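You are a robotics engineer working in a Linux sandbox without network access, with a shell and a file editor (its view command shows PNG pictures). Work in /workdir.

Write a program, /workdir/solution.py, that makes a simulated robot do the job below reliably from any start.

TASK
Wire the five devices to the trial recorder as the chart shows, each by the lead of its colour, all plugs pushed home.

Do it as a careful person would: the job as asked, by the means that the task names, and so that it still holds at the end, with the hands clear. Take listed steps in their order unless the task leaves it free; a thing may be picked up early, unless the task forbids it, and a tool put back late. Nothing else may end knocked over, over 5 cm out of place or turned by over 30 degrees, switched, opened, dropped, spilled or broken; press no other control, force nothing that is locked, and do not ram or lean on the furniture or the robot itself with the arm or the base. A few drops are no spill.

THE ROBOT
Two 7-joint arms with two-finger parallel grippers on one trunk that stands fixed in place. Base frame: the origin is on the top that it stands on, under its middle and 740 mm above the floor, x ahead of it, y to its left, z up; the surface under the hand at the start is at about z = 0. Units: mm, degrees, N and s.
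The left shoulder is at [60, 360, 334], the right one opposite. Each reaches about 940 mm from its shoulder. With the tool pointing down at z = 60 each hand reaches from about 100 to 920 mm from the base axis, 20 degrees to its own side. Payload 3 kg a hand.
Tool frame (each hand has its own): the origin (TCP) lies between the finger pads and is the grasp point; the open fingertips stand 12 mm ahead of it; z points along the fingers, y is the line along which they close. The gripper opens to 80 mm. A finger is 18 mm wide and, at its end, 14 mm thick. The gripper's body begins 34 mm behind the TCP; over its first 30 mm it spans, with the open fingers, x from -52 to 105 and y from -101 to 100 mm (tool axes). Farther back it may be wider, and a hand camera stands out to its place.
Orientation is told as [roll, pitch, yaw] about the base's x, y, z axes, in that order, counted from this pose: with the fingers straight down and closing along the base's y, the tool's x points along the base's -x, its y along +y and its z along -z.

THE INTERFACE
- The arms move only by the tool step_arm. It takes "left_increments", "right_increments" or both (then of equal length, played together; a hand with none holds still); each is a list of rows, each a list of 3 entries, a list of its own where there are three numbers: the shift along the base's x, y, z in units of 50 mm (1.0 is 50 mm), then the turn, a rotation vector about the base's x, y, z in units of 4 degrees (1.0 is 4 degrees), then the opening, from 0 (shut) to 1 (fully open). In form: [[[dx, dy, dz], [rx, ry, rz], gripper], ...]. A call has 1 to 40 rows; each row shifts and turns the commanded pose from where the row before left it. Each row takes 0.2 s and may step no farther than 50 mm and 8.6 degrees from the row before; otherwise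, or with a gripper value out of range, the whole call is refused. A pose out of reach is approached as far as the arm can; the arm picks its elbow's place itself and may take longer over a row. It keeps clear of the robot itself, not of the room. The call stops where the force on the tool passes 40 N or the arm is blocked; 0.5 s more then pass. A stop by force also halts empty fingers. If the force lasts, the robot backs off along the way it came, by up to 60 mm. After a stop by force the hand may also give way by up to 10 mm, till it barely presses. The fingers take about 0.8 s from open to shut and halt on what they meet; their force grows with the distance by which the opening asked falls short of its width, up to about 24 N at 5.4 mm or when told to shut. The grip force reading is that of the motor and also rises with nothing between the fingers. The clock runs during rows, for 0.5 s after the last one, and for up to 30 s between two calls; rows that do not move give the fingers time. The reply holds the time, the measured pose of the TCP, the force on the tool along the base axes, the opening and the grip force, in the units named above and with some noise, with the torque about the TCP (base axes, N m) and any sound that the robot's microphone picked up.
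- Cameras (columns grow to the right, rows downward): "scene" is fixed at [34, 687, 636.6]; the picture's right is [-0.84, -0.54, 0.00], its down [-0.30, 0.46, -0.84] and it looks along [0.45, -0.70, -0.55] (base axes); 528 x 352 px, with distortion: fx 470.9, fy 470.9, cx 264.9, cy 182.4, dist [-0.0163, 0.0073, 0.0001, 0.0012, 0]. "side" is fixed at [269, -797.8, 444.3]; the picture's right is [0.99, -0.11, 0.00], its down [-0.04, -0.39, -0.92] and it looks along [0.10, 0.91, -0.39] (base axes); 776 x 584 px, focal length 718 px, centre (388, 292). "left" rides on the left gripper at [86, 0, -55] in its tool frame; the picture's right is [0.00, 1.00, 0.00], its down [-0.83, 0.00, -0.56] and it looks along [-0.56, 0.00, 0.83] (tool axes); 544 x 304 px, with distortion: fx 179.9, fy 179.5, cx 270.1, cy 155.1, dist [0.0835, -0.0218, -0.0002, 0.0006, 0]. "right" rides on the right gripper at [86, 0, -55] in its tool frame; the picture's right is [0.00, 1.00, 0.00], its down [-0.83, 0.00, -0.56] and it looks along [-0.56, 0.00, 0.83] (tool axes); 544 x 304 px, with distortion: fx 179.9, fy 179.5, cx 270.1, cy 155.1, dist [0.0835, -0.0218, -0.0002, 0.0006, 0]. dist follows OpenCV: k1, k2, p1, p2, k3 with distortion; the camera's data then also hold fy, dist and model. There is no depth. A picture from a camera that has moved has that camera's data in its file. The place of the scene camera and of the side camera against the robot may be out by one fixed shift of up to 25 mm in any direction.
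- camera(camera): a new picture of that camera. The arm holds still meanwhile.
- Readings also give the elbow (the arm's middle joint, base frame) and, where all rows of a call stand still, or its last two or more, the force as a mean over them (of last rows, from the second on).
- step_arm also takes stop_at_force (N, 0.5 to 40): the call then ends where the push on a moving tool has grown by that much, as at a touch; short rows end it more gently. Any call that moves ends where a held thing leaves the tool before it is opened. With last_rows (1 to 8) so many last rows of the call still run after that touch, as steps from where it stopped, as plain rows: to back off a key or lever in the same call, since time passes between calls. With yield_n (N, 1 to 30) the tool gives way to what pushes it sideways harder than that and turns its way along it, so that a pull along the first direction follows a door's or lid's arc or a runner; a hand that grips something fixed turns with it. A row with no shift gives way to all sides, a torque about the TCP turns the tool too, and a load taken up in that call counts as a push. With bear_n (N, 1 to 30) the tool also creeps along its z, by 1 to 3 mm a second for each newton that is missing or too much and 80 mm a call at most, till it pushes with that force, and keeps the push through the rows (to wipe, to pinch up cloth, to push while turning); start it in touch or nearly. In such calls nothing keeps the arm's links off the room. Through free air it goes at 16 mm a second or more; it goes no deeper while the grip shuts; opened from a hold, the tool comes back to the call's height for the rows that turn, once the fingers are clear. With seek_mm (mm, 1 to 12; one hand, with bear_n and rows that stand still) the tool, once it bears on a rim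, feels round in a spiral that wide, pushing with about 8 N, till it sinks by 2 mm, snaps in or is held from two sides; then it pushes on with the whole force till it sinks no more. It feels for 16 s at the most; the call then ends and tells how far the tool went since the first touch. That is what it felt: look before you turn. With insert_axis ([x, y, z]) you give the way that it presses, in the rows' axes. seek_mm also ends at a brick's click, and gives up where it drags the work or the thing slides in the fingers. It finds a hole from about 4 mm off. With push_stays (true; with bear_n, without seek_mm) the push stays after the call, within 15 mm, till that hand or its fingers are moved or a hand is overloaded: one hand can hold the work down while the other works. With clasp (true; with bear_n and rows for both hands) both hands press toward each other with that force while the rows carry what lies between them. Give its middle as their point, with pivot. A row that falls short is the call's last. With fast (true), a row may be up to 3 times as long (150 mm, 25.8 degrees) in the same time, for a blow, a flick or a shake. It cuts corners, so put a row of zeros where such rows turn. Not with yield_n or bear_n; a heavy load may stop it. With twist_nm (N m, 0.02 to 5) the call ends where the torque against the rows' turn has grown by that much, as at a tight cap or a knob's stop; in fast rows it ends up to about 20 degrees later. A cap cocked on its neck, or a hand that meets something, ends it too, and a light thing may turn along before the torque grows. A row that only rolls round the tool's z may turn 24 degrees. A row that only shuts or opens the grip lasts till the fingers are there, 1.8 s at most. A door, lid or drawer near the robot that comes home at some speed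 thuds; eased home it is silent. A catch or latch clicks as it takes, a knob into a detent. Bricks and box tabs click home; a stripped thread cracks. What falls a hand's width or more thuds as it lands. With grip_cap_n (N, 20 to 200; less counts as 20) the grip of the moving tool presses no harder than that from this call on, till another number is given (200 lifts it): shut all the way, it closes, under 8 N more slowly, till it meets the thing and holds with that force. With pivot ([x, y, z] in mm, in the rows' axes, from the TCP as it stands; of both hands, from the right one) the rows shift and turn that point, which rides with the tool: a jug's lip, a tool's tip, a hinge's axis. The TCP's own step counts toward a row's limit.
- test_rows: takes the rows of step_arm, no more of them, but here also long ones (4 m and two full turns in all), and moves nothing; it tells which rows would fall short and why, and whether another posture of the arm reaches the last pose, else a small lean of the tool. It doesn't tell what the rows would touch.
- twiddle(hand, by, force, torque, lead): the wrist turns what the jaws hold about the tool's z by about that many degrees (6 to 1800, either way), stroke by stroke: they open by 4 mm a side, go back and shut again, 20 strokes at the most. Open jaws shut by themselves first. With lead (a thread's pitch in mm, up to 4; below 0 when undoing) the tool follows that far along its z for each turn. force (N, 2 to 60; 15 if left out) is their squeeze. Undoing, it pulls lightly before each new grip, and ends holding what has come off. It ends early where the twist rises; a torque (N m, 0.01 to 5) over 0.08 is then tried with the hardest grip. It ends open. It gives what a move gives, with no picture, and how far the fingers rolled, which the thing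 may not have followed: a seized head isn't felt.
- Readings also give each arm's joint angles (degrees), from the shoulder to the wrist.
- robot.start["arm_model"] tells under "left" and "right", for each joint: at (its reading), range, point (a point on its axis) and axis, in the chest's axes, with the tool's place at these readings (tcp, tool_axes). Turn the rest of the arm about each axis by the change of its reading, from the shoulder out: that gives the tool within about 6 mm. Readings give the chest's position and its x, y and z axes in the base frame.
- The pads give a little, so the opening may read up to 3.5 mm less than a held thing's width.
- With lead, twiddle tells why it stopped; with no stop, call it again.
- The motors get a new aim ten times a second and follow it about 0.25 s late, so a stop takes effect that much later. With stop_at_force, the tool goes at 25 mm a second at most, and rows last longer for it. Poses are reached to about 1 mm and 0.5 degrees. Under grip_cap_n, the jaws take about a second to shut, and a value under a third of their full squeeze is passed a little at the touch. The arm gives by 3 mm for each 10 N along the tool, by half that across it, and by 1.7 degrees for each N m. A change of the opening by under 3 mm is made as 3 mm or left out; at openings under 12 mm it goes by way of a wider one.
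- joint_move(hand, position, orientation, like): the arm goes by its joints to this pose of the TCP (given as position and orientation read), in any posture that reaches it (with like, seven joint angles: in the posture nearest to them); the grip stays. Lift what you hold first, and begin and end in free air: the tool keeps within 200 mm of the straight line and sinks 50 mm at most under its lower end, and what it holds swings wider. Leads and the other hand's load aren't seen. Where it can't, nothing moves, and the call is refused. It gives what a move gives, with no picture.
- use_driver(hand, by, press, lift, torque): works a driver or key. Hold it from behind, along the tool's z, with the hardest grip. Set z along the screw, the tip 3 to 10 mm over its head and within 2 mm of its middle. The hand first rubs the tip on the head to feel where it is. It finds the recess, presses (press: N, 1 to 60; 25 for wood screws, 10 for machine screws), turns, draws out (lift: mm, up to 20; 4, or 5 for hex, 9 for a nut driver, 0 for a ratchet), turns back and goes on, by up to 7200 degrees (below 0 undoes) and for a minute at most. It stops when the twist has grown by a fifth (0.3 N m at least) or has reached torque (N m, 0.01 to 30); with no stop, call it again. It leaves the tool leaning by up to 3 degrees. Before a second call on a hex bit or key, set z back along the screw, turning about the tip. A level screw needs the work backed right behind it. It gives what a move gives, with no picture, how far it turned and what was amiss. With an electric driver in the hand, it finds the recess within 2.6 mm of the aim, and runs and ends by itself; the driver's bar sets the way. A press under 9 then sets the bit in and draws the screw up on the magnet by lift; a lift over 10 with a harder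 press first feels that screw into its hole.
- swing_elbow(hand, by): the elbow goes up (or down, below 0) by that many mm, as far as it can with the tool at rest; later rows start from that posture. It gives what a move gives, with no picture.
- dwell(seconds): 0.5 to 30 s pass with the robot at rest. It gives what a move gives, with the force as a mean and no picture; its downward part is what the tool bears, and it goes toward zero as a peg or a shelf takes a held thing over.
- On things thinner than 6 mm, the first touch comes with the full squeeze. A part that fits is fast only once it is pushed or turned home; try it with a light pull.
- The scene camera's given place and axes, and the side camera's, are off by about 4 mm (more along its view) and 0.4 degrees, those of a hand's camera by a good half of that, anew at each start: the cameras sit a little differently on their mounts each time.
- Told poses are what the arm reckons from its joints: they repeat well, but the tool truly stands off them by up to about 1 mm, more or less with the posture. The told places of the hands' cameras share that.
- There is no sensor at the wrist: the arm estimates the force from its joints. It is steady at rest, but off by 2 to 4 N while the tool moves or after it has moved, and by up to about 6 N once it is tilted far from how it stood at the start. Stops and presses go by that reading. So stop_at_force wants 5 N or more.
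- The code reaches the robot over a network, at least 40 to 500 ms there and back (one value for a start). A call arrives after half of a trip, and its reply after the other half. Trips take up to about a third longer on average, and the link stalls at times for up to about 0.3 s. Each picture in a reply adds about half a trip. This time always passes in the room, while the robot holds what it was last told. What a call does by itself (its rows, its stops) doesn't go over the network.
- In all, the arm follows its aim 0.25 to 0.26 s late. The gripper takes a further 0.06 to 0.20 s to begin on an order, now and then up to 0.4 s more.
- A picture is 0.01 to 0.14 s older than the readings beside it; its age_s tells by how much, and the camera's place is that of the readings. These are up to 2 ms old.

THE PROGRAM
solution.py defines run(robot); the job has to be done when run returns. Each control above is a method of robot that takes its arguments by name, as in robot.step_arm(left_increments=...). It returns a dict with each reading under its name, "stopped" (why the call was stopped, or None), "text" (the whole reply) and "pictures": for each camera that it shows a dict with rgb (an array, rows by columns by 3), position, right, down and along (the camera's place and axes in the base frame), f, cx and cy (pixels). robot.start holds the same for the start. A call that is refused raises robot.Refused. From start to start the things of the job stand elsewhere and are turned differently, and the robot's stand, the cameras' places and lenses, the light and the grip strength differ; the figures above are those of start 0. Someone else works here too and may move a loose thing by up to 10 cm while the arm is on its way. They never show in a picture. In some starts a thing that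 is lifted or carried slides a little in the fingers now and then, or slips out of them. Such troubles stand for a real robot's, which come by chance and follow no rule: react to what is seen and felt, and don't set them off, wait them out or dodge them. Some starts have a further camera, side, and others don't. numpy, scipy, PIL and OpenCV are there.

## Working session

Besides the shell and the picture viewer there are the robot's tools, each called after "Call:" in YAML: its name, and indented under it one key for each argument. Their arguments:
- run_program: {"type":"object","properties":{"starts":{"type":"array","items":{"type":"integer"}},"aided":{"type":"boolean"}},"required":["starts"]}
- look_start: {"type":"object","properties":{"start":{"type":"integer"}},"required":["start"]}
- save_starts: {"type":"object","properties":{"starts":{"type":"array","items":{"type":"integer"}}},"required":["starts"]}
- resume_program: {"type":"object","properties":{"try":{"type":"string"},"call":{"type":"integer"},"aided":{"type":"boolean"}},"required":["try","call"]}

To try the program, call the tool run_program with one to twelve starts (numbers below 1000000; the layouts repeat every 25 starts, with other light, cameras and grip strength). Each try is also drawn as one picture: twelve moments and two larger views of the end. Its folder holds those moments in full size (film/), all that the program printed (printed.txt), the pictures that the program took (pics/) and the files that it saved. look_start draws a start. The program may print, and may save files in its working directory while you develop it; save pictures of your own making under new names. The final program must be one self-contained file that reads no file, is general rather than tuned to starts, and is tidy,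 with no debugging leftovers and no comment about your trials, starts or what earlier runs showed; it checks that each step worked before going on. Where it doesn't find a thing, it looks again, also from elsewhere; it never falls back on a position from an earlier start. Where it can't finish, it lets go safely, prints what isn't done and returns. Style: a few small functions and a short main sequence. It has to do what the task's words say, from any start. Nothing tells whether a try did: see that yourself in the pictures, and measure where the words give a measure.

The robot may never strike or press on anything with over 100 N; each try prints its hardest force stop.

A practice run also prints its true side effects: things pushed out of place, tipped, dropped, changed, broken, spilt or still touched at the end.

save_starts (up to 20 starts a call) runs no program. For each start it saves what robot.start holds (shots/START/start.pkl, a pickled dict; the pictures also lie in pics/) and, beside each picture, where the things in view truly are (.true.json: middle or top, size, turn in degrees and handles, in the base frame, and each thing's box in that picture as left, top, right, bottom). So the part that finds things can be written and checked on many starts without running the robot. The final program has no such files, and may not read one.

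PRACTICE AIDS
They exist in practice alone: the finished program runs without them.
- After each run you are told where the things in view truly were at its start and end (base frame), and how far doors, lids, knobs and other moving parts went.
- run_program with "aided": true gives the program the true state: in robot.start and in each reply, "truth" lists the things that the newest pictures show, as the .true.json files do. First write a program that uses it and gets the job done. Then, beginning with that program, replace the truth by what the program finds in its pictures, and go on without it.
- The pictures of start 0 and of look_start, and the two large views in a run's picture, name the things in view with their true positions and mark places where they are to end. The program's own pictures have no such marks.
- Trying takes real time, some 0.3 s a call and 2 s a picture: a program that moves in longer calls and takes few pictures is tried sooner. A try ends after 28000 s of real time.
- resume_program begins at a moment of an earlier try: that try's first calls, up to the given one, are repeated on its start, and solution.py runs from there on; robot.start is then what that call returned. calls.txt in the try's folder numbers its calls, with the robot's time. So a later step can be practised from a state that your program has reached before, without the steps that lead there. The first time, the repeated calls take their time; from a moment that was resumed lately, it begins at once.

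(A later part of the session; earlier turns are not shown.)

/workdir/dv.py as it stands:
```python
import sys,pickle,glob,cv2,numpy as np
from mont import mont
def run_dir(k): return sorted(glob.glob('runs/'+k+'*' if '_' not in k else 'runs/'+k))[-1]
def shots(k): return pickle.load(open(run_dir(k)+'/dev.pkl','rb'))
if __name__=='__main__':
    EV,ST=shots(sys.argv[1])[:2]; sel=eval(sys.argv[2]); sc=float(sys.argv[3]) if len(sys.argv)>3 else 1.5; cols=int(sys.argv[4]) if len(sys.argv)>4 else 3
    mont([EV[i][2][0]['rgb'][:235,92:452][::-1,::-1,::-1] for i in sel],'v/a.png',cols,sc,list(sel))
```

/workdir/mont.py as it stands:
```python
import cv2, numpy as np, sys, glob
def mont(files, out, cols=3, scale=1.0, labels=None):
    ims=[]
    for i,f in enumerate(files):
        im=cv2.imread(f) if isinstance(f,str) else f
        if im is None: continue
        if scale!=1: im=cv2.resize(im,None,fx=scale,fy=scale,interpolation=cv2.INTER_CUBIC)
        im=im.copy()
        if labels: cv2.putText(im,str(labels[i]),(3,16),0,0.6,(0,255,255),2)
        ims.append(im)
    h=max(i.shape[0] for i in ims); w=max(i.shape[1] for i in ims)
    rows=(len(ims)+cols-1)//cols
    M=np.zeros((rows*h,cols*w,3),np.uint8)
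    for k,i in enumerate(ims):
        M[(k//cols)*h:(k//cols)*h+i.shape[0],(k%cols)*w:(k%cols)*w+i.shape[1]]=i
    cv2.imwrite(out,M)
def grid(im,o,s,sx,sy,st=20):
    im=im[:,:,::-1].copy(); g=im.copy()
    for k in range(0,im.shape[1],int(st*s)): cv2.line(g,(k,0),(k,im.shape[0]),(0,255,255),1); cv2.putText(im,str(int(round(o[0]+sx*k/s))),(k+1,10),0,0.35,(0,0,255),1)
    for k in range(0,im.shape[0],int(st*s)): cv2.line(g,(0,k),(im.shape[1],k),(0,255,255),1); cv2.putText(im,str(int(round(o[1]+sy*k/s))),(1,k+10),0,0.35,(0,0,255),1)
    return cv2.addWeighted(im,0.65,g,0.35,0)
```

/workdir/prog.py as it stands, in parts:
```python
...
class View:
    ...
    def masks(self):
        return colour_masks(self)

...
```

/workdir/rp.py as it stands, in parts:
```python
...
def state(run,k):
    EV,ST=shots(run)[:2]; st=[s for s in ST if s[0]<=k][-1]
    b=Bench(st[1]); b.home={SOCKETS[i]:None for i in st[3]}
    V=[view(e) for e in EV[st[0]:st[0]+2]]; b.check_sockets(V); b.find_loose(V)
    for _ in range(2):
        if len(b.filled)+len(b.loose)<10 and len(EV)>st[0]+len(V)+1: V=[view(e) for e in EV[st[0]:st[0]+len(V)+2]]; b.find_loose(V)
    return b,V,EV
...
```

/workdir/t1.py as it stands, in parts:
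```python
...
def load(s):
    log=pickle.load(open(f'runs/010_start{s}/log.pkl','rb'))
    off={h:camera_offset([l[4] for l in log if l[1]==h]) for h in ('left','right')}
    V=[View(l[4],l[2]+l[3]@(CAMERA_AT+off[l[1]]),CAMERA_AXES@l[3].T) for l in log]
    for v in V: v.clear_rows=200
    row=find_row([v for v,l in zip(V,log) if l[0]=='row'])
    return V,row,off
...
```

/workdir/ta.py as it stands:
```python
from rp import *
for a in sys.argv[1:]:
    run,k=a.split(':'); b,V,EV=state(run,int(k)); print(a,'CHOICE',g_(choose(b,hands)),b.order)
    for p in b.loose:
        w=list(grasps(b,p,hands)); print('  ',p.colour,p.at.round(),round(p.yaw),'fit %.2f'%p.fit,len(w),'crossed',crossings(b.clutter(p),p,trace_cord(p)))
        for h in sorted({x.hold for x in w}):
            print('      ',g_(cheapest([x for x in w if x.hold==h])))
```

Call:
run_program:
  starts: [281,293,306,318,125,109,110,161,170,133,101,127]

```text
start 281: the program ran to its end; ended at 1231 s after 483 calls; force stops 0; side effects: none; picture: runs/050_start281/film.png
truly, at the start (base frame, mm): green lead middle [186.0, 42.0, 3.0]; green plug middle [320.0, 55.0, 8.0], turned -95.0 degrees; green plug middle [315.0, 7.0, 8.0], turned -95.0 degrees; blue lead middle [349.0, 118.0, 3.0]; blue plug middle [451.0, 191.0, 7.0], turned -65.0 degrees; blue plug middle [471.0, 147.0, 7.0], turned -65.0 degrees; orange lead middle [311.0, 34.0, 5.0]; orange plug middle [432.0, 12.0, 7.0], turned -113.0 degrees; orange plug middle [413.0, -32.0, 7.0], turned -113.0 degrees; red lead middle [194.0, -212.0, 6.0]; red plug middle [327.0, -212.0, 8.0], turned -100.0 degrees; red plug middle [315.0, -272.0, 7.0], turned -115.0 degrees; black lead middle [268.0, -182.0, 3.0]; black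 plug middle [363.0, -106.0, 6.0], turned -67.0 degrees; black plug middle [391.0, -150.0, 6.0], turned -65.0 degrees; wiring chart middle [726.0, 17.0, 173.0], turned -89.0 degrees
truly, at the end (base frame, mm): green lead middle [406.0, 203.0, 23.0]; green plug middle [504.0, 355.0, 35.0], turned -90.0 degrees; green plug middle [504.0, 48.0, 35.0], turned -91.0 degrees; blue lead middle [396.0, 136.0, 18.0]; blue plug middle [496.0, 270.0, 35.0], turned -90.0 degrees; blue plug middle [496.0, 0.0, 35.0], turned -90.0 degrees; orange lead middle [376.0, 143.0, 15.0]; orange plug middle [496.0, 185.0, 35.0], turned -90.0 degrees; orange plug middle [496.0, 96.0, 35.0], turned -90.0 degrees; red lead middle [376.0, -135.0, 16.0]; red plug middle [504.0, -96.0, 35.0], turned -90.0 degrees; red plug middle [504.0, -195.0, 35.0], turned -89.0 degrees; black lead middle [395.0, -178.0, 18.0]; black plug middle [493.0, -48.0, 35.0], turned -90.0 degrees; black plug middle [493.0, -310.0, 35.0], turned -90.0 degrees; wiring chart middle [726.0, 17.0, 173.0], turned -89.0 degrees
cycles 19 calls 405 real 1644

start 293: the program ran to its end; ended at 1198 s after 464 calls; force stops 1, the hardest at 40 N; side effects: none; picture: runs/050_start293/film.png
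truly, at the start (base frame, mm): green lead middle [281.0, 179.0, 4.0]; green plug middle [413.0, 201.0, 7.0], turned -91.0 degrees; green plug middle [411.0, 153.0, 7.0], turned -93.0 degrees; blue lead middle [362.0, 282.0, 3.0]; blue plug middle [463.0, 357.0, 7.0], turned -65.0 degrees; blue plug middle [483.0, 314.0, 7.0], turned -64.0 degrees; orange lead middle [344.0, 103.0, 4.0]; orange plug middle [463.0, 63.0, 7.0], turned -115.0 degrees; orange plug middle [440.0, 21.0, 7.0], turned -121.0 degrees; red lead middle [288.0, -208.0, 4.0]; red plug middle [408.0, -264.0, 8.0], turned -128.0 degrees; red plug middle [382.0, -305.0, 8.0], turned -125.0 degrees; black lead middle [329.0, -229.0, 3.0]; black plug middle [420.0, -147.0, 6.0], turned -60.0 degrees; black plug middle [446.0, -189.0, 6.0], turned -60.0 degrees; wiring chart middle [733.0, 0.0, 173.0], turned -90.0 degrees
truly, at the end (base frame, mm): green lead middle [405.0, 199.0, 22.0]; green plug middle [504.0, 355.0, 35.0], turned -90.0 degrees; green plug middle [504.0, 48.0, 35.0], turned -90.0 degrees; blue lead middle [404.0, 143.0, 21.0]; blue plug middle [496.0, 270.0, 35.0], turned -90.0 degrees; blue plug middle [496.0, 0.0, 35.0], turned -90.0 degrees; orange lead middle [375.0, 139.0, 14.0]; orange plug middle [496.0, 185.0, 35.0], turned -90.0 degrees; orange plug middle [496.0, 96.0, 35.0], turned -90.0 degrees; red lead middle [375.0, -142.0, 16.0]; red plug middle [504.0, -96.0, 35.0], turned -91.0 degrees; red plug middle [504.0, -195.0, 35.0], turned -90.0 degrees; black lead middle [395.0, -178.0, 18.0]; black plug middle [493.0, -48.0, 35.0], turned -90.0 degrees; black plug middle [493.0, -310.0, 35.0], turned -90.0 degrees; wiring chart middle [733.0, 0.0, 173.0], turned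 -90.0 degrees
cycles 18 calls 392 real 1547

start 306: the program ran to its end; ended at 1107 s after 451 calls; force stops 0; side effects: none; picture: runs/050_start306/film.png
truly, at the start (base frame, mm): green lead middle [186.0, 42.0, 3.0]; green plug middle [320.0, 55.0, 8.0], turned -95.0 degrees; green plug middle [315.0, 7.0, 8.0], turned -95.0 degrees; blue lead middle [349.0, 118.0, 3.0]; blue plug middle [451.0, 191.0, 7.0], turned -65.0 degrees; blue plug middle [471.0, 147.0, 7.0], turned -65.0 degrees; orange lead middle [311.0, 34.0, 5.0]; orange plug middle [432.0, 12.0, 7.0], turned -113.0 degrees; orange plug middle [413.0, -32.0, 7.0], turned -113.0 degrees; red lead middle [194.0, -212.0, 6.0]; red plug middle [327.0, -212.0, 8.0], turned -100.0 degrees; red plug middle [315.0, -272.0, 7.0], turned -115.0 degrees; black lead middle [268.0, -182.0, 3.0]; black plug middle [363.0, -106.0, 6.0], turned -67.0 degrees; black plug middle [391.0, -150.0, 6.0], turned -65.0 degrees; wiring chart middle [726.0, 17.0, 173.0], turned -89.0 degrees
truly, at the end (base frame, mm): green lead middle [407.0, 200.0, 23.0]; green plug middle [504.0, 355.0, 35.0], turned -90.0 degrees; green plug middle [504.0, 48.0, 35.0], turned -91.0 degrees; blue lead middle [396.0, 135.0, 18.0]; blue plug middle [496.0, 270.0, 35.0], turned -90.0 degrees; blue plug middle [496.0, 0.0, 35.0], turned -90.0 degrees; orange lead middle [376.0, 144.0, 15.0]; orange plug middle [496.0, 185.0, 35.0], turned -90.0 degrees; orange plug middle [496.0, 96.0, 35.0], turned -90.0 degrees; red lead middle [375.0, -137.0, 15.0]; red plug middle [504.0, -96.0, 35.0], turned -90.0 degrees; red plug middle [504.0, -195.0, 35.0], turned -90.0 degrees; black lead middle [395.0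, -179.0, 18.0]; black plug middle [493.0, -48.0, 35.0], turned -90.0 degrees; black plug middle [493.0, -310.0, 35.0], turned -90.0 degrees; wiring chart middle [726.0, 17.0, 173.0], turned -89.0 degrees
cycles 17 calls 384 real 1527

start 318: the program ran to its end; ended at 1013 s after 447 calls; force stops 0; side effects: none; picture: runs/050_start318/film.png
truly, at the start (base frame, mm): green lead middle [281.0, 179.0, 4.0]; green plug middle [413.0, 201.0, 7.0], turned -91.0 degrees; green plug middle [411.0, 153.0, 7.0], turned -93.0 degrees; blue lead middle [362.0, 282.0, 3.0]; blue plug middle [463.0, 357.0, 7.0], turned -65.0 degrees; blue plug middle [483.0, 314.0, 7.0], turned -64.0 degrees; orange lead middle [344.0, 103.0, 4.0]; orange plug middle [463.0, 63.0, 7.0], turned -115.0 degrees; orange plug middle [440.0, 21.0, 7.0], turned -121.0 degrees; red lead middle [288.0, -208.0, 4.0]; red plug middle [408.0, -264.0, 8.0], turned -128.0 degrees; red plug middle [382.0, -305.0, 8.0], turned -125.0 degrees; black lead middle [329.0, -229.0, 3.0]; black plug middle [420.0, -147.0, 6.0], turned -60.0 degrees; black plug middle [446.0, -189.0, 6.0], turned -60.0 degrees; wiring chart middle [733.0, 0.0, 173.0], turned -90.0 degrees
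truly, at the end (base frame, mm): green lead middle [408.0, 202.0, 20.0]; green plug middle [504.0, 355.0, 35.0], turned -90.0 degrees; green plug middle [504.0, 48.0, 35.0], turned -90.0 degrees; blue lead middle [396.0, 135.0, 21.0]; blue plug middle [496.0, 270.0, 35.0], turned -90.0 degrees; blue plug middle [495.0, 0.0, 35.0], turned -90.0 degrees; orange lead middle [375.0, 140.0, 14.0]; orange plug middle [495.0, 185.0, 35.0], turned -90.0 degrees; orange plug middle [496.0, 96.0, 35.0], turned -90.0 degrees; red lead middle [375.0, -143.0, 16.0]; red plug middle [504.0, -96.0, 35.0], turned -91.0 degrees; red plug middle [504.0, -195.0, 35.0], turned -90.0 degrees; black lead middle [394.0, -178.0, 18.0]; black plug middle [493.0, -48.0, 35.0], turned -90.0 degrees; black plug middle [493.0, -310.0, 35.0], turned -90.0 degrees; wiring chart middle [733.0, 0.0, 173.0], turned -90.0 degrees
cycles 17 calls 379 real 1441

start 125: the program ran to its end; ended at 1331 s after 550 calls; force stops 0; side effects: none; picture: runs/050_start125/film.png
truly, at the start (base frame, mm): green lead middle [236.0, 91.0, 3.0]; green plug middle [354.0, 154.0, 7.0], turned -71.0 degrees; green plug middle [368.0, 109.0, 8.0], turned -72.0 degrees; blue lead middle [336.0, 249.0, 3.0]; blue plug middle [461.0, 263.0, 7.0], turned -94.0 degrees; blue plug middle [457.0, 216.0, 7.0], turned -94.0 degrees; orange lead middle [350.0, 111.0, 3.0]; orange plug middle [474.0, 121.0, 7.0], turned -96.0 degrees; orange plug middle [470.0, 73.0, 7.0], turned -97.0 degrees; red lead middle [286.0, -201.0, 3.0]; red plug middle [409.0, -256.0, 8.0], turned -124.0 degrees; red plug middle [381.0, -296.0, 8.0], turned -124.0 degrees; black lead middle [356.0, -114.0, 3.0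]; black plug middle [475.0, -148.0, 6.0], turned -117.0 degrees; black plug middle [453.0, -190.0, 6.0], turned -117.0 degrees; wiring chart middle [737.0, 15.0, 173.0], turned -89.0 degrees
truly, at the end (base frame, mm): green lead middle [414.0, 188.0, 28.0]; green plug middle [504.0, 355.0, 35.0], turned -90.0 degrees; green plug middle [504.0, 48.0, 35.0], turned -90.0 degrees; blue lead middle [396.0, 133.0, 20.0]; blue plug middle [496.0, 270.0, 35.0], turned -90.0 degrees; blue plug middle [496.0, 0.0, 35.0], turned -90.0 degrees; orange lead middle [375.0, 143.0, 15.0]; orange plug middle [496.0, 185.0, 35.0], turned -90.0 degrees; orange plug middle [495.0, 96.0, 35.0], turned -90.0 degrees; red lead middle [382.0, -142.0, 18.0]; red plug middle [504.0, -195.0, 35.0], turned -91.0 degrees; red plug middle [504.0, -96.0, 35.0], turned -90.0 degrees; black lead middle [395.0, -178.0, 17.0]; black plug middle [494.0, -48.0, 35.0], turned -90.0 degrees; black plug middle [493.0, -310.0, 34.0], turned -90.0 degrees; wiring chart middle [737.0, 15.0, 173.0], turned -89.0 degrees
cycles 24 calls 465 real 1878

start 109: the program ran to its end; ended at 1019 s after 438 calls; force stops 1, the hardest at 40 N; side effects: none; picture: runs/050_start109/film.png
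truly, at the start (base frame, mm): green lead middle [244.0, 206.0, 4.0]; green plug middle [366.0, 150.0, 8.0], turned -126.0 degrees; green plug middle [336.0, 110.0, 8.0], turned -124.0 degrees; blue lead middle [340.0, 367.0, 3.0]; blue plug middle [458.0, 327.0, 7.0], turned -120.0 degrees; blue plug middle [434.0, 285.0, 7.0], turned -120.0 degrees; orange lead middle [332.0, 116.0, 3.0]; orange plug middle [457.0, 117.0, 7.0], turned -101.0 degrees; orange plug middle [448.0, 69.0, 7.0], turned -101.0 degrees; red lead middle [339.0, -254.0, 3.0]; red plug middle [459.0, -313.0, 8.0], turned -127.0 degrees; red plug middle [430.0, -352.0, 8.0], turned -127.0 degrees; black lead middle [331.0, -112.0, 3.0]; black plug middle [454.0, -121.0, 6.0], turned -105.0 degrees; black plug middle [441.0, -167.0, 6.0], turned -105.0 degrees; wiring chart middle [729.0, 41.0, 173.0], turned -90.0 degrees
truly, at the end (base frame, mm): green lead middle [407.0, 201.0, 22.0]; green plug middle [504.0, 355.0, 35.0], turned -90.0 degrees; green plug middle [504.0, 48.0, 35.0], turned -90.0 degrees; blue lead middle [396.0, 135.0, 20.0]; blue plug middle [496.0, 270.0, 35.0], turned -90.0 degrees; blue plug middle [495.0, 0.0, 35.0], turned -90.0 degrees; orange lead middle [375.0, 145.0, 14.0]; orange plug middle [496.0, 185.0, 35.0], turned -90.0 degrees; orange plug middle [495.0, 96.0, 35.0], turned -90.0 degrees; red lead middle [375.0, -143.0, 16.0]; red plug middle [504.0, -96.0, 35.0], turned -91.0 degrees; red plug middle [504.0, -195.0, 35.0], turned -90.0 degrees; black lead middle [395.0, -178.0, 18.0]; black plug middle [493.0, -48.0, 35.0], turned -90.0 degrees; black plug middle [493.0, -310.0, 35.0], turned -90.0 degrees; wiring chart middle [729.0, 41.0, 173.0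], turned -90.0 degrees
cycles 17 calls 376 real 1374

start 110: the program ran to its end; ended at 1008 s after 446 calls; force stops 0; side effects: none; picture: runs/050_start110/film.png
truly, at the start (base frame, mm): green lead middle [298.0, 185.0, 3.0]; green plug middle [430.0, 193.0, 8.0], turned -93.0 degrees; green plug middle [427.0, 145.0, 8.0], turned -98.0 degrees; blue lead middle [221.0, 230.0, 4.0]; blue plug middle [328.0, 296.0, 7.0], turned -66.0 degrees; blue plug middle [340.0, 263.0, 7.0], turned -66.0 degrees; orange lead middle [268.0, -69.0, 3.0]; orange plug middle [372.0, 1.0, 7.0], turned -67.0 degrees; orange plug middle [390.0, -44.0, 7.0], turned -68.0 degrees; red lead middle [326.0, -272.0, 3.0]; red plug middle [455.0, -237.0, 8.0], turned -85.0 degrees; red plug middle [459.0, -285.0, 8.0], turned -85.0 degrees; black lead middle [215.0, -126.0, 3.0]; black plug middle [335.0, -99.0, 7.0], turned -87.0 degrees; black plug middle [338.0, -145.0, 6.0], turned -87.0 degrees; wiring chart middle [736.0, 17.0, 173.0], turned -90.0 degrees
truly, at the end (base frame, mm): green lead middle [409.0, 201.0, 17.0]; green plug middle [504.0, 355.0, 35.0], turned -90.0 degrees; green plug middle [504.0, 48.0, 35.0], turned -90.0 degrees; blue lead middle [396.0, 136.0, 17.0]; blue plug middle [495.0, 270.0, 35.0], turned -90.0 degrees; blue plug middle [496.0, 0.0, 35.0], turned -90.0 degrees; orange lead middle [375.0, 141.0, 23.0]; orange plug middle [496.0, 185.0, 35.0], turned -90.0 degrees; orange plug middle [496.0, 96.0, 35.0], turned -90.0 degrees; red lead middle [375.0, -144.0, 16.0]; red plug middle [504.0, -96.0, 35.0], turned -90.0 degrees; red plug middle [504.0, -195.0, 35.0], turned -90.0 degrees; black lead middle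 [394.0, -178.0, 17.0]; black plug middle [493.0, -48.0, 34.0], turned -90.0 degrees; black plug middle [493.0, -310.0, 35.0], turned -90.0 degrees; wiring chart middle [736.0, 17.0, 173.0], turned -90.0 degrees
cycles 16 calls 386 real 1425

start 161: the program ran to its end; ended at 940 s after 416 calls; force stops 0; side effects: none; picture: runs/050_start161/film.png
truly, at the start (base frame, mm): green lead middle [312.0, 266.0, 4.0]; green plug middle [440.0, 247.0, 8.0], turned -114.0 degrees; green plug middle [430.0, 192.0, 8.0], turned -110.0 degrees; blue lead middle [358.0, 273.0, 4.0]; blue plug middle [455.0, 351.0, 7.0], turned -60.0 degrees; blue plug middle [478.0, 309.0, 7.0], turned -61.0 degrees; orange lead middle [305.0, 53.0, 3.0]; orange plug middle [413.0, 114.0, 7.0], turned -71.0 degrees; orange plug middle [430.0, 69.0, 7.0], turned -71.0 degrees; red lead middle [342.0, -169.0, 3.0]; red plug middle [469.0, -212.0, 8.0], turned -119.0 degrees; red plug middle [445.0, -254.0, 8.0], turned -119.0 degrees; black lead middle [243.0, -26.0, 3.0]; black plug middle [366.0, -11.0, 6.0], turned -93.0 degrees; black plug middle [362.0, -59.0, 6.0], turned -96.0 degrees; wiring chart middle [729.0, 43.0, 173.0], turned -91.0 degrees
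truly, at the end (base frame, mm): green lead middle [408.0, 252.0, 16.0]; green plug middle [504.0, 405.0, 35.0], turned -90.0 degrees; green plug middle [504.0, 98.0, 35.0], turned -91.0 degrees; blue lead middle [397.0, 186.0, 20.0]; blue plug middle [495.0, 320.0, 35.0], turned -90.0 degrees; blue plug middle [496.0, 50.0, 35.0], turned -90.0 degrees; orange lead middle [375.0, 191.0, 15.0]; orange plug middle [496.0, 235.0, 35.0], turned -90.0 degrees; orange plug middle [496.0, 146.0, 35.0], turned -90.0 degrees; red lead middle [375.0, -94.0, 16.0]; red plug middle [504.0, -46.0, 35.0], turned -90.0 degrees; red plug middle [504.0, -145.0, 35.0], turned -90.0 degrees; black lead middle [395.0, -128.0, 18.0]; black plug middle [493.0, 2.0, 35.0], turned -90.0 degrees; black plug middle [494.0, -260.0, 35.0], turned -90.0 degrees; wiring chart middle [729.0, 43.0, 173.0], turned -91.0 degrees
cycles 15 calls 353 real 1257

start 170: the program ran to its end; ended at 1160 s after 463 calls; force stops 0; side effects: none; picture: runs/050_start170/film.png
truly, at the start (base frame, mm): green lead middle [309.0, 170.0, 3.0]; green plug middle [442.0, 165.0, 8.0], turned -103.0 degrees; green plug middle [432.0, 118.0, 8.0], turned -103.0 degrees; blue lead middle [268.0, 357.0, 3.0]; blue plug middle [384.0, 308.0, 7.0], turned -124.0 degrees; blue plug middle [357.0, 268.0, 7.0], turned -124.0 degrees; orange lead middle [251.0, 41.0, 4.0]; orange plug middle [377.0, 52.0, 7.0], turned -96.0 degrees; orange plug middle [369.0, -2.0, 7.0], turned -99.0 degrees; red lead middle [224.0, -202.0, 3.0]; red plug middle [354.0, -234.0, 8.0], turned -114.0 degrees; red plug middle [335.0, -278.0, 8.0], turned -114.0 degrees; black lead middle [366.0, -7.0, 3.0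]; black plug middle [481.0, -54.0, 6.0], turned -124.0 degrees; black plug middle [452.0, -93.0, 6.0], turned -122.0 degrees; wiring chart middle [736.0, 32.0, 173.0], turned -88.0 degrees
truly, at the end (base frame, mm): green lead middle [410.0, 197.0, 19.0]; green plug middle [504.0, 355.0, 35.0], turned -90.0 degrees; green plug middle [504.0, 48.0, 35.0], turned -91.0 degrees; blue lead middle [396.0, 140.0, 15.0]; blue plug middle [495.0, 270.0, 35.0], turned -90.0 degrees; blue plug middle [495.0, 0.0, 35.0], turned -90.0 degrees; orange lead middle [374.0, 141.0, 17.0]; orange plug middle [496.0, 185.0, 35.0], turned -90.0 degrees; orange plug middle [495.0, 96.0, 35.0], turned -90.0 degrees; red lead middle [375.0, -143.0, 15.0]; red plug middle [504.0, -96.0, 35.0], turned -91.0 degrees; red plug middle [504.0, -195.0, 35.0], turned -89.0 degrees; black lead middle [394.0, -179.0, 17.0]; black plug middle [493.0, -48.0, 35.0], turned -90.0 degrees; black plug middle [493.0, -310.0, 34.0], turned -90.0 degrees; wiring chart middle [736.0, 32.0, 173.0], turned -88.0 degrees
cycles 17 calls 398 real 1656

start 133: the program ran to its end; ended at 1196 s after 544 calls; force stops 0; side effects: none; picture: runs/050_start133/film.png
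truly, at the start (base frame, mm): green lead middle [220.0, 155.0, 3.0]; green plug middle [352.0, 141.0, 8.0], turned -105.0 degrees; green plug middle [340.0, 96.0, 8.0], turned -105.0 degrees; blue lead middle [252.0, 213.0, 4.0]; blue plug middle [342.0, 301.0, 7.0], turned -57.0 degrees; blue plug middle [368.0, 261.0, 7.0], turned -57.0 degrees; orange lead middle [348.0, 52.0, 3.0]; orange plug middle [473.0, 55.0, 7.0], turned -100.0 degrees; orange plug middle [465.0, 8.0, 7.0], turned -100.0 degrees; red lead middle [245.0, -357.0, 3.0]; red plug middle [335.0, -258.0, 8.0], turned -53.0 degrees; red plug middle [364.0, -296.0, 8.0], turned -53.0 degrees; black lead middle [265.0, -95.0, 3.0]; black plug middle [388.0, -78.0, 6.0], turned -93.0 degrees; black plug middle [385.0, -126.0, 6.0], turned -94.0 degrees; wiring chart middle [727.0, 93.0, 173.0], turned -91.0 degrees
truly, at the end (base frame, mm): green lead middle [419.0, 197.0, 19.0]; green plug middle [504.0, 355.0, 35.0], turned -90.0 degrees; green plug middle [504.0, 48.0, 35.0], turned -91.0 degrees; blue lead middle [409.0, 122.0, 23.0]; blue plug middle [496.0, 0.0, 35.0], turned -90.0 degrees; blue plug middle [495.0, 270.0, 35.0], turned -90.0 degrees; orange lead middle [376.0, 150.0, 15.0]; orange plug middle [495.0, 185.0, 35.0], turned -90.0 degrees; orange plug middle [496.0, 96.0, 35.0], turned -90.0 degrees; red lead middle [375.0, -148.0, 16.0]; red plug middle [504.0, -96.0, 35.0], turned -90.0 degrees; red plug middle [504.0, -195.0, 35.0], turned -91.0 degrees; black lead middle [395.0, -179.0, 17.0]; black plug middle [493.0, -48.0, 35.0], turned -90.0 degrees; black plug middle [494.0, -310.0, 35.0], turned -90.0 degrees; wiring chart middle [727.0, 93.0, 173.0], turned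 -91.0 degrees
cycles 21 calls 462 real 1705

start 101: the program ran to its end; ended at 950 s after 419 calls; force stops 0; side effects: none; picture: runs/050_start101/film.png
truly, at the start (base frame, mm): green lead middle [312.0, 156.0, 3.0]; green plug middle [427.0, 226.0, 8.0], turned -69.0 degrees; green plug middle [444.0, 181.0, 8.0], turned -69.0 degrees; blue lead middle [216.0, 221.0, 3.0]; blue plug middle [303.0, 312.0, 7.0], turned -55.0 degrees; blue plug middle [331.0, 273.0, 7.0], turned -55.0 degrees; orange lead middle [293.0, 21.0, 3.0]; orange plug middle [378.0, 112.0, 7.0], turned -53.0 degrees; orange plug middle [407.0, 74.0, 7.0], turned -56.0 degrees; red lead middle [333.0, -102.0, 3.0]; red plug middle [465.0, -124.0, 8.0], turned -107.0 degrees; red plug middle [449.0, -168.0, 8.0], turned -109.0 degrees; black lead middle [219.0, -46.0, 5.0]; black plug middle [345.0, -56.0, 6.0], turned -106.0 degrees; black plug middle [327.0, -103.0, 6.0], turned -104.0 degrees; wiring chart middle [733.0, -17.0, 173.0], turned -89.0 degrees
truly, at the end (base frame, mm): green lead middle [409.0, 252.0, 16.0]; green plug middle [504.0, 405.0, 35.0], turned -90.0 degrees; green plug middle [504.0, 98.0, 35.0], turned -90.0 degrees; blue lead middle [396.0, 186.0, 21.0]; blue plug middle [495.0, 320.0, 35.0], turned -90.0 degrees; blue plug middle [496.0, 50.0, 35.0], turned -90.0 degrees; orange lead middle [375.0, 191.0, 16.0]; orange plug middle [495.0, 235.0, 35.0], turned -90.0 degrees; orange plug middle [496.0, 146.0, 35.0], turned -90.0 degrees; red lead middle [375.0, -91.0, 14.0]; red plug middle [504.0, -46.0, 35.0], turned -90.0 degrees; red plug middle [504.0, -145.0, 35.0], turned -91.0 degrees; black lead middle [394.0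, -128.0, 20.0]; black plug middle [493.0, 2.0, 35.0], turned -90.0 degrees; black plug middle [494.0, -260.0, 35.0], turned -90.0 degrees; wiring chart middle [733.0, -17.0, 173.0], turned -89.0 degrees
cycles 15 calls 364 real 1351

start 127: the program ran to its end; ended at 4560 s after 2348 calls; force stops 3, the hardest at 51 N; side effects: none; picture: runs/050_start127/film.png
truly, at the start (base frame, mm): green lead middle [233.0, 70.0, 3.0]; green plug middle [367.0, 73.0, 8.0], turned -99.0 degrees; green plug middle [359.0, 26.0, 8.0], turned -99.0 degrees; blue lead middle [220.0, 153.0, 3.0]; blue plug middle [340.0, 187.0, 7.0], turned -85.0 degrees; blue plug middle [344.0, 139.0, 7.0], turned -85.0 degrees; orange lead middle [278.0, -101.0, 3.0]; orange plug middle [390.0, -46.0, 7.0], turned -75.0 degrees; orange plug middle [403.0, -92.0, 7.0], turned -75.0 degrees; red lead middle [294.0, -285.0, 3.0]; red plug middle [423.0, -323.0, 8.0], turned -117.0 degrees; red plug middle [401.0, -366.0, 8.0], turned -117.0 degrees; black lead middle [217.0, -205.0, 3.0]; black plug middle [334.0, -165.0, 6.0], turned -82.0 degrees; black plug middle [341.0, -213.0, 6.0], turned -83.0 degrees; wiring chart middle [689.0, -65.0, 173.0], turned -90.0 degrees
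truly, at the end (base frame, mm): green lead middle [387.0, 159.0, 22.0]; green plug middle [454.0, 305.0, 35.0], turned -90.0 degrees; green plug middle [454.0, -2.0, 35.0], turned -90.0 degrees; blue lead middle [353.0, 91.0, 16.0]; blue plug middle [446.0, 220.0, 35.0], turned -90.0 degrees; blue plug middle [446.0, -50.0, 35.0], turned -90.0 degrees; orange lead middle [70.0, -40.0, 5.0]; orange plug middle [146.0, -129.0, 7.0], turned -150.0 degrees; orange plug middle [168.0, 46.0, 7.0], turned -49.0 degrees; red lead middle [328.0, -177.0, 28.0]; red plug middle [454.0, -146.0, 35.0], turned -90.0 degrees; red plug middle [454.0, -245.0, 35.0], turned -91.0 degrees; black lead middle [134.0, 143.0, 7.0]; black plug middle [230.0, 77.0, 7.0], turned -158.0 degrees; black plug middle [151.0, 3.0, 8.0], turned -151.0 degrees; wiring chart middle [689.0, -65.0, 173.0], turned -90.0 degrees
Not done: the orange plug is not home in the device's HEAT socket.
Not done: the orange plug is not home in the recorder's HEAT socket.
Not done: the black plug is not home in the recorder's SCREEN socket.
Not done: the black plug is not home in the device's SCREEN socket.
cycles 100 calls 1648 real 5846
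```

```bash
cd /workdir; python sm.py '050_start127' | head -48 | cut -c1-250; python sm.py '039_start102' '028_start52' | cut -c1-200; ls -d runs/*start{2,27,52,77,102,127}
```

```text
== runs/050_start127
p8 h0/0 r ora (387,-47) y14 s0 l6 h74 c0 ~aside back76 w2.7 NOTAKE
p11 h0/0 l ora (348,-32) y26 s0 l6 h74 c0 ~aside back77 w2.3 NOTAKE
p14 h0/0 l gre (348,27) y-9 s0 l6 h74 c0 ~aside back96 w2.3 NOTAKE
p17 h0/0 r gre (338,75) y-13 s0 l6 h74 c0 ~aside back97 w2.7 NOTAKE
p20 h0/0 l red (311,-15) y37 s0 l6 h74 c0 ~aside back96 w2.3 NOTAKE
p23 h0/0 r gre (248,102) y-12 s0 l6 h74 c0 ~aside back97 w2.7 NOTAKE
p26 h0/0 views4 found10 r blu (338,186) y3 s0 l22 h26 c0 devCAM w16.0 ok
p31 h1/1 r blu (342,138) y-15 s0 l10 h16 c0 recCAM back17 w16.3 ok
p34 h2/2 l red (413,-318) y-26 s0 l27 h26 c217 recSTOP back44 w13.3 ok
p37 h3/3 l red (392,-359) y-39 s0 l27 h26 c0 devSTOP back40 w13.3 ok
p40 h4/4 r gre (192,130) y8 s0 l6 h54 c0 ~devMIC back59 w2.3 lay(150,68)
p43 h4/4 views6 found9 l ora (397,-92) y13 s0 l6 h74 c0 ~recHEAT back77 w2.3 NOTAKE
p50 h4/4 views6 found9 l bla (339,-213) y7 s0 l6 h74 c0 ~devSCREEN back76 w3.0 !force(278,-219,14) NOTAKE
p57 h4/4 views6 found9 l bla (333,-165) y10 s0 l6 h84 c0 ~recSCREEN back76 w2.3 !force(264,-177,17) NOTAKE
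p64 h4/4 views6 found9 l ora (257,-14) y42 s0 l6 h74 c0 ~devHEAT back80 w2.3 NOTAKE
p71 h4/4 views6 found9 l bla (338,-217) y6 s0 l6 h94 c0 ~devSCREEN back76 w3.0 !force(258,-231,17) NOTAKE
p78 h4/4 views6 found8 l ora (317,-113) y17 s0 l6 h84 c0 ~recHEAT back80 w2.7 NOTAKE
p85 h4/4 views6 found8 l bla (331,-176) y6 s0 l6 h74 c17 ~recSCREEN back76 w2.3 !force(272,-183,16) NOTAKE
p92 h4/4 views6 found9 l ora (197,-62) y31 s0 l6 h54 c1 ~devHEAT back58 w2.3 lay(150,-112)
p99 h4/4 views6 found7 l bla (331,-176) y6 s0 l6 h134 c0 ~recSCREEN back130 w3.0 NOTAKE
p106 h4/4 views6 found7 r gre (235,21) y18 s0 l6 h74 c0 ~recMIC back97 w2.3 NOTAKE
p113 h4/4 views6 found6 l bla (272,-182) y7 s0 l6 h74 c0 ~recSCREEN back76 w2.7 NOTAKE
p120 h4/4 views6 found6 l ora (241,-134) y14 s0 l6 h74 c0 ~recHEAT back80 w2.7 NOTAKE
p127 h4/4 views6 found5 l bla (215,-188) y6 s0 l6 h64 c3 ~recSCREEN back70 w1.9 lay(150,-228)
p134 h4/4 views6 found6 l ora (190,-131) y15 s0 l6 h54 c0 ~devHEAT back53 w2.3 !force(194,-68,27) lay(234,-68)
p141 h3/4 views6 found6 PdSTO
p147 h4/4 views6 found6 l bla (217,-159) y36 s-25 l6 h74 c0 ~recSCREEN back76 w2.7 NOTAKE
p154 h4/4 views6 found6 l ora (236,-65) y8 s-25 l6 h104 c0 ~recHEAT back77 !force(148,-81,14) w6.8 NOTAKE
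p161 h4/4 views6 found7 l bla (221,-174) y31 s0 l6 h74 c0 ~recSCREEN back75 NOTAKE
p168 h4/4 views6 found7 AIMFAIL l bla (178,-92) yaw-149 hold16
p175 h4/4 views6 found6 l ora (234,-62) y9 s0 l6 h114 c0 ~recHEAT back80 w3.0 NOTAKE
p182 h4/4 views6 found7 l gre (182,-7) y4 s0 l6 h54 c0 ~recMIC back59 NOTAKE
p189 h4/4 views6 found7 r gre (182,-6) y4 s-12 l27 h26 c227 recMIC back41 NOTAKE
p196 h4/4 views6 found7 r gre (182,-6) y5 s0 l6 h74 c0 ~recMIC back70 NOTAKE
p203 h4/4 views6 found7 r gre (182,-7) y5 s-12 l27 h26 c33 recMIC back43 NOTAKE
p210 h4/4 views6 found8 r gre (182,-6) y5 s-12 l27 h26 c275 recMIC back41 NOTAKE
p217 h4/4 views6 found8 r gre (182,-7) y5 s-12 l27 h26 c3 recMIC back47 NOTAKE
p224 h4/4 views6 found7 r gre (182,-6) y5 s0 l6 h94 c0 ~recMIC back70 NOTAKE
p231 h4/4 views6 found7 r gre (183,-7) y5 s-12 l27 h26 c205 recMIC back50 NOTAKE
p238 h4/4 views6 found7 r gre (183,-6) y4 s0 l6 h54 c6 ~recMIC back44 NOTAKE
p245 h4/4 views6 found7 l bla (222,-174) y31 s-25 l6 h94 c0 ~recSCREEN back76 NOTAKE
p252 h4/4 views6 found7 l ora (200,-70) y21 s0 l6 h84 c0 ~recHEAT back90 !force(131,-85,21) !arm_w(125,-84,36) NOTAKE
p259 h4/4 views6 found8 r gre (183,-7) y5 s-12 l27 h26 c69 recMIC back43 NOTAKE
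p266 h4/4 views6 found7 r gre (181,-7) y5 s-12 l27 h26 c0 recMIC back49 NOTAKE
p273 h4/4 views6 found7 l ora (214,-63) y19 s0 l6 h94 c0 ~recHEAT back100 !force(139,-90,25) NOTAKE
p280 h4/4 views6 found8 r gre (182,-7) y5 s0 l6 h114 c0 ~recMIC back70 NOTAKE
p287 h4/4 views6 found7 r gre (181,-6) y5 s0 l6 h74 c0 ~recMIC back70 NOTAKE
== runs/039_start102
  ok: p8:ora(387,-46)>(334,-56) p11:gre(348,27)>(274,-8) devCAM recCAM recMIC devMIC devHEAT
p29 h5/5 r ora (402,-85) y-41 s0 l6 h64 c4 ~recHEAT w2.8 lay(370,-108)
  ok: recHEAT p35:red(391,-360)>(374,-504) p38:red(411,-327)>(386,-268) recSCREEN devSCREEN recSTOP devSTOP
p53 h10/10 PdMIC PdCAM PdHEA PrHEA PrMIC PrCAM PrSCR PrSTO PdSTO PdSCR
p55 h10/10
== runs/028_start52
  ok: p8:ora(387,-47)>(338,-60) p11:gre(349,27)>(274,-8) p14:ora(343,-55)>(298,-72) p17:ora(351,-35)>(342,-64)
p20 h0/0 r ora (349,-59) y7 s0 l6 h54 c0 ~aside w2.2 lay(258,-72)
  ok: devCAM recCAM devMIC recMIC p35:bla(333,-165)>(322,-120) p38:bla(339,-213)>(370,-204) recSTOP devSTOP devHEAT
p50 h7/7 r ora (403,-82) y-39 s0 l6 h64 c0 ~recHEAT w2.6 lay(374,-88)
p53 h7/7 r ora (361,-104) y-55 s0 l6 h54 c0 ~recHEAT w2.2 lay(306,-24)
  ok: recHEAT devSCREEN recSCREEN
p65 h9/10 PdSCR
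p67 h10/10 PdMIC PdCAM PdHEA PrHEA PrMIC PrCAM PrSCR PrSTO PdSTO PdSCR
p69 h10/10
runs/013_start2
runs/015_start2
runs/017_start2
runs/020_start2
runs/028_start52
runs/039_start102
runs/050_start127ls: cannot access 'runs/*start27': No such file or directory
ls: cannot access 'runs/*start77': No such file or directory
```

```bash
cd /workdir && python ta.py 050_start127:8 | cut -c1-220 | grep -v "^       " ; python ta.py 039_start102:8 | cut -c1-220 | grep -v "^       "; head -8 runs/050_start127/dev.txt | cut -c1-250; python - <<'EOF'
from rp import *
ims=[]
for run in ('050_start127','039_start102'):
    b,V,EV=state(run,8)
    for v in V[:2]:
        ims.append(v.rgb[::-1,::-1,::-1])
    m=np.full((304,544,3),255.)
    for v in V[:1]:
        for c,col in dict(green=(0,200,0),blue=(255,0,0),orange=(0,160,255),red=(0,0,255),black=(0,0,0)).items():
            k=v.masks[c][...,None]; m=m*(1-k)+k*np.array(col)
    ims.append(m[::-1,::-1].astype(np.uint8))
cv2.imwrite('v/a.png',np.vstack([np.hstack(ims[:3]),np.hstack(ims[3:])]))
EOF
```

```text
050_start127:8 CHOICE right orange (386,-48) yaw14 skew0 lean6 hold74 op17 cost942 -> ~aside back77 ('blue', 'green', 'orange', 'black', 'red')
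   green [354.  74.   8.] -10 fit 0.92 524 crossed [-32. -29. -26. -23. -20. -17. -14. -11.  -8.  -5.  -2.   1.   4.   7.
  10.  13.  16.  19.  22.  25.  28.  31.  34.  37.  40.  43.  46.  49.
  51.  54.  57.]
   green [347.  26.   8.] -10 fit 0.92 504 crossed [-32. -29. -26. -23. -20. -17. -14. -11.  -8.  -5.  -2.   1.   4.   7.
  10.  13.  16.  19.  22.  25.  28.  31.  34.  37.  40.  43.  46.  49.
  51.  54.  57.]
   blue [337. 186.   7.] 5 fit 0.94 480 crossed []
   blue [341. 138.   7.] 4 fit 0.92 480 crossed []
   orange [386. -48.   7.] 14 fit 0.94 562 crossed [-15. -12.  -9.  -6.  -3.   0.   3.   6.   9.  12.  15.  18.  21.  24.
  27.  30.  33.  36.  39.  42.  45.  48.  51.  54.]
   orange [399. -94.   7.] 14 fit 0.94 544 crossed [-15. -12.  -9.  -6.  -3.   0.   3.   6.   9.  12.  15.  18.  21.  24.
  27.  30.  33.  36.  39.  42.  45.  48.  51.  54.  57.  61.]
   red [399. -93.   8.] -165 fit 0.70 8 crossed [-32. -29. -23. -20. -17. -14. -11.  -8.  -5.  -2.   1.   4.   7.  10.
  13.  16.  19.  22.  25.  28.  31.  34.  37.  40.  43.  46.  49.]
   red [388. -46.   8.] 16 fit 0.71 128 crossed [-32. -29. -26. -23. -20. -17. -14. -11.  -8.  -5.  -2.   1.   4.   7.
  10.  13.  16.  19.  22.  25.  28.  31.  34.  37.  40.  43.  46.  49.]
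   black [ 333. -167.    6.] 6 fit 0.93 408 crossed [-11.  -8.  -5.  -2.   1.   4.   7.  10.  13.  16.  19.  22.  25.  28.
  31.  34.  37.  40.  43.  46.  49.  51.  54.  57. 164. 167.]
   black [ 339. -215.    6.] 6 fit 0.93 428 crossed [-11.  -8.  -5.  -2.   1.   4.   7.  10.  13.  16.  19.  22.  25.  28.
  31.  34.  37.  40.  43.  46.  49.  51.  54.  57. 167. 171. 174. 177.]
039_start102:8 CHOICE right orange (388,-48) yaw17 skew0 lean10 hold16 op30 cost496 -> ~aside back0 ('blue', 'green', 'orange', 'black', 'red')
   green [355.  75.   8.] -10 fit 0.90 524 crossed []
   green [347.  28.   8.] -9 fit 0.89 504 crossed [67.]
   blue [336. 187.   7.] 5 fit 0.90 478 crossed []
   blue [340. 139.   7.] 5 fit 0.87 478 crossed []
   orange [400. -94.   7.] 16 fit 0.93 532 crossed []
   orange [388. -48.   7.] 17 fit 0.93 568 crossed []
   red [ 414. -321.    8.] -27 fit 0.93 400 crossed []
   red [ 392. -363.    8.] -28 fit 0.93 508 crossed []
   black [ 334. -167.    6.] 8 fit 0.92 388 crossed []
   black [ 341. -214.    6.] 7 fit 0.90 408 crossed [111. 114. 117. 121. 124. 127. 131. 134.]
ROW [459.60793975 -50.30726408   0.        ] ['(0.0,0.9,4.8)', '(-0.8,1.0,-2.3)']
SURVEY pic8 t29 home 0 filled 0 gre(354,74,-10) gre(347,26,-10) blu(337,186,5) blu(341,138,4) ora(386,-48,14) ora(399,-94,14) red(399,-93,-165) red(388,-46,16) bla(333,-167,6) bla(339,-215,6)
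  out
 plan right orange (386.2,-48.1) yaw14 fit0.94 skew0 lean6 hold74 op17 c0 cost942 -> ~aside
 aim pic10 right orange (387.9,-47.0) yaw14 fit0.85 skew0 lean6 hold74 op17 c0 cost942 -> ~aside
 * back76
   grip (331.0,-62.7,13.8) w 2.7 F (0.4,1.3,-0.1)
 take None 31.5
```

View /workdir/v/a.png

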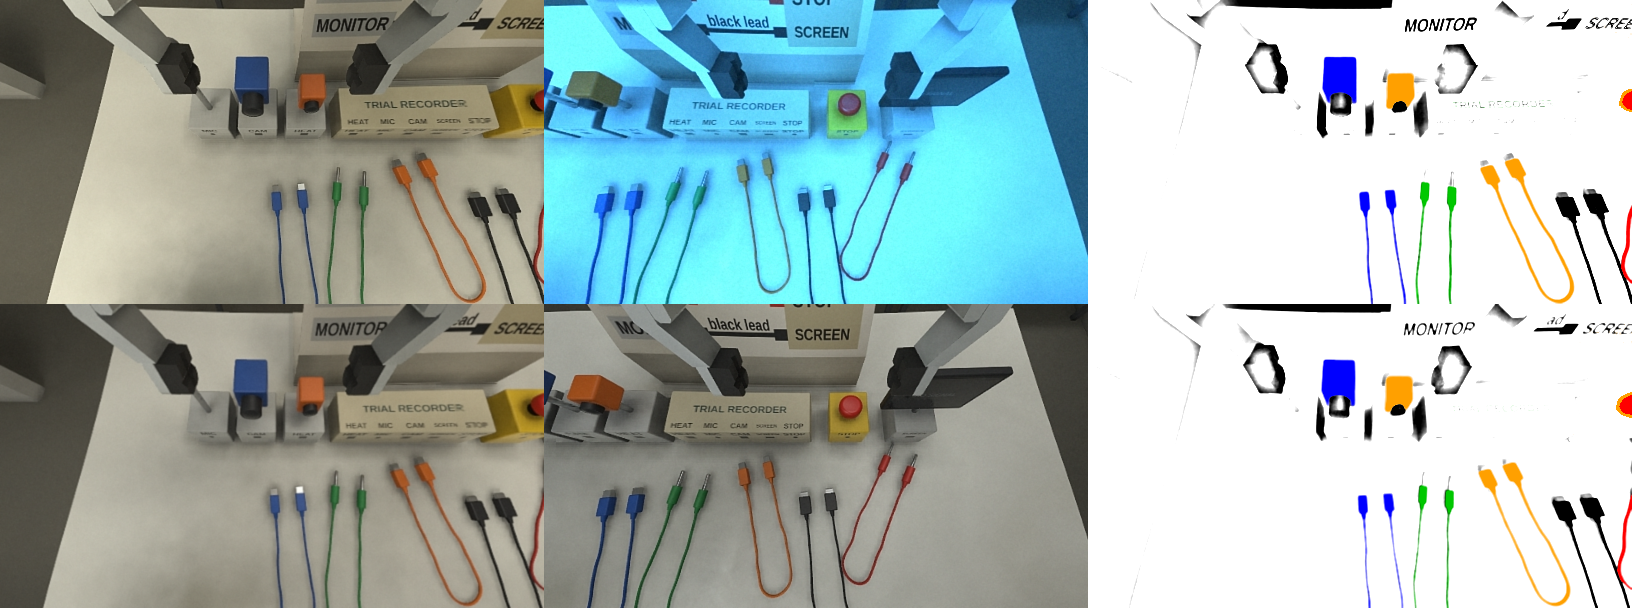

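```bash
cd /workdir && cat > wb.py <<'EOF'
import glob,pickle,numpy as np,cv2,os
from dv import shots
S={}
for d in sorted(glob.glob('runs/0[2-5]*_start*')):
    n=int(d.split('start')[1])
    if n in S or not os.path.exists(d+'/dev.pkl') or os.path.getsize(d+'/dev.pkl')>2e8: continue
    try: EV,ST=shots(d[5:])[:2]
    except Exception: continue
    if len(EV)<11 or not ST or ST[0][0]!=8: continue
    S[n]=(d[5:],EV[:14],ST[0])
pickle.dump(S,open('wb.pkl','wb'))
print(len(S))
EOF
python wb.py; python - <<'EOF'
import pickle,numpy as np
S=pickle.load(open('/workdir/wb.pkl','rb')); R=[]
for n,(d,EV,st) in S.items():
    for e in EV[8:10]:
        rgb=e[2][0]['rgb']; t=rgb[:196,130:410].reshape(-1,3).astype(float); u=t[t.sum(1)>=np.median(t.sum(1))]
        m=np.median(u,0); R.append((n,e[1],m,(t>=253).mean(0)))
R.sort(key=lambda r:-r[2].max())
for r in R[:10]+R[-4:]: print(r[0],r[1],r[2],r[3].round(2))
R.sort(key=lambda r:-r[2].max()/r[2].min()); print()
for r in R[:10]: print(r[0],r[1],r[2],r[3].round(2))
print(len(R))
EOF
```

```text
95
76 right [246. 250. 234.] [0.05 0.17 0.  ]
2 right [247. 236. 218.] [0.14 0.02 0.  ]
46 left [243. 239. 231.] [0.14 0.11 0.07]
11 right [240. 236. 218.] [0. 0. 0.]
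231 right [239. 224. 201.] [0. 0. 0.]
114 right [238. 226. 203.] [0. 0. 0.]
98 left [233. 217. 195.] [0.09 0.01 0.  ]
161 right [231. 218. 201.] [0. 0. 0.]
83 right [230. 224. 214.] [0. 0. 0.]
65 right [229. 221. 209.] [0. 0. 0.]
103 left [141. 136. 122.] [0. 0. 0.]
35 left [136. 140. 135.] [0. 0. 0.]
306 left [140. 137. 127.] [0. 0. 0.]
120 left [139. 135. 123.] [0. 0. 0.]

6 left [212. 182. 157.] [0. 0. 0.]
218 left [193. 168. 149.] [0. 0. 0.]
170 left [187. 167. 147.] [0. 0. 0.]
95 left [196. 179. 155.] [0. 0. 0.]
268 left [150. 136. 119.] [0. 0. 0.]
95 right [187. 176. 152.] [0. 0. 0.]
268 right [196. 183. 162.] [0. 0. 0.]
128 left [162. 152. 135.] [0. 0. 0.]
98 left [233. 217. 195.] [0.09 0.01 0.  ]
109 left [161. 151. 135.] [0. 0. 0.]
190
```

Call:
save_starts:
  starts: [127,5000,5001,5002,5003,5004,5005,5006,5007,5008,5009,5010,5011,5012,5013,5014,5015,5016,5017,5018]

```text
shots/127: start.pkl, pics/000_scene.true.json, pics/000_right.true.json, pics/000_left.true.json, pics/000_side.true.json
shots/5000: start.pkl, pics/000_scene.true.json, pics/000_right.true.json, pics/000_left.true.json, pics/000_side.true.json
shots/5001: start.pkl, pics/000_scene.true.json, pics/000_right.true.json, pics/000_left.true.json, pics/000_side.true.json
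shots/5002: start.pkl, pics/000_scene.true.json, pics/000_right.true.json, pics/000_left.true.json, pics/000_side.true.json
shots/5003: start.pkl, pics/000_scene.true.json, pics/000_right.true.json, pics/000_left.true.json, pics/000_side.true.json
shots/5004: start.pkl, pics/000_scene.true.json, pics/000_right.true.json, pics/000_left.true.json, pics/000_side.true.json
shots/5005: start.pkl, pics/000_scene.true.json, pics/000_right.true.json, pics/000_left.true.json, pics/000_side.true.json
shots/5006: start.pkl, pics/000_scene.true.json, pics/000_right.true.json, pics/000_left.true.json, pics/000_side.true.json
shots/5007: start.pkl, pics/000_scene.true.json, pics/000_right.true.json, pics/000_left.true.json, pics/000_side.true.json
shots/5008: start.pkl, pics/000_scene.true.json, pics/000_right.true.json, pics/000_left.true.json, pics/000_side.true.json
shots/5009: start.pkl, pics/000_scene.true.json, pics/000_right.true.json, pics/000_left.true.json, pics/000_side.true.json
shots/5010: start.pkl, pics/000_scene.true.json, pics/000_right.true.json, pics/000_left.true.json, pics/000_side.true.json
shots/5011: start.pkl, pics/000_scene.true.json, pics/000_right.true.json, pics/000_left.true.json, pics/000_side.true.json
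shots/5012: start.pkl, pics/000_scene.true.json, pics/000_right.true.json, pics/000_left.true.json, pics/000_side.true.json
shots/5013: start.pkl, pics/000_scene.true.json, pics/000_right.true.json, pics/000_left.true.json, pics/000_side.true.json
shots/5014: start.pkl, pics/000_scene.true.json, pics/000_right.true.json, pics/000_left.true.json, pics/000_side.true.json
shots/5015: start.pkl, pics/000_scene.true.json, pics/000_right.true.json, pics/000_left.true.json, pics/000_side.true.json
shots/5016: start.pkl, pics/000_scene.true.json, pics/000_right.true.json, pics/000_left.true.json, pics/000_side.true.json
shots/5017: start.pkl, pics/000_scene.true.json, pics/000_right.true.json, pics/000_left.true.json, pics/000_side.true.json
shots/5018: start.pkl, pics/000_scene.true.json, pics/000_right.true.json, pics/000_left.true.json, pics/000_side.true.json
```

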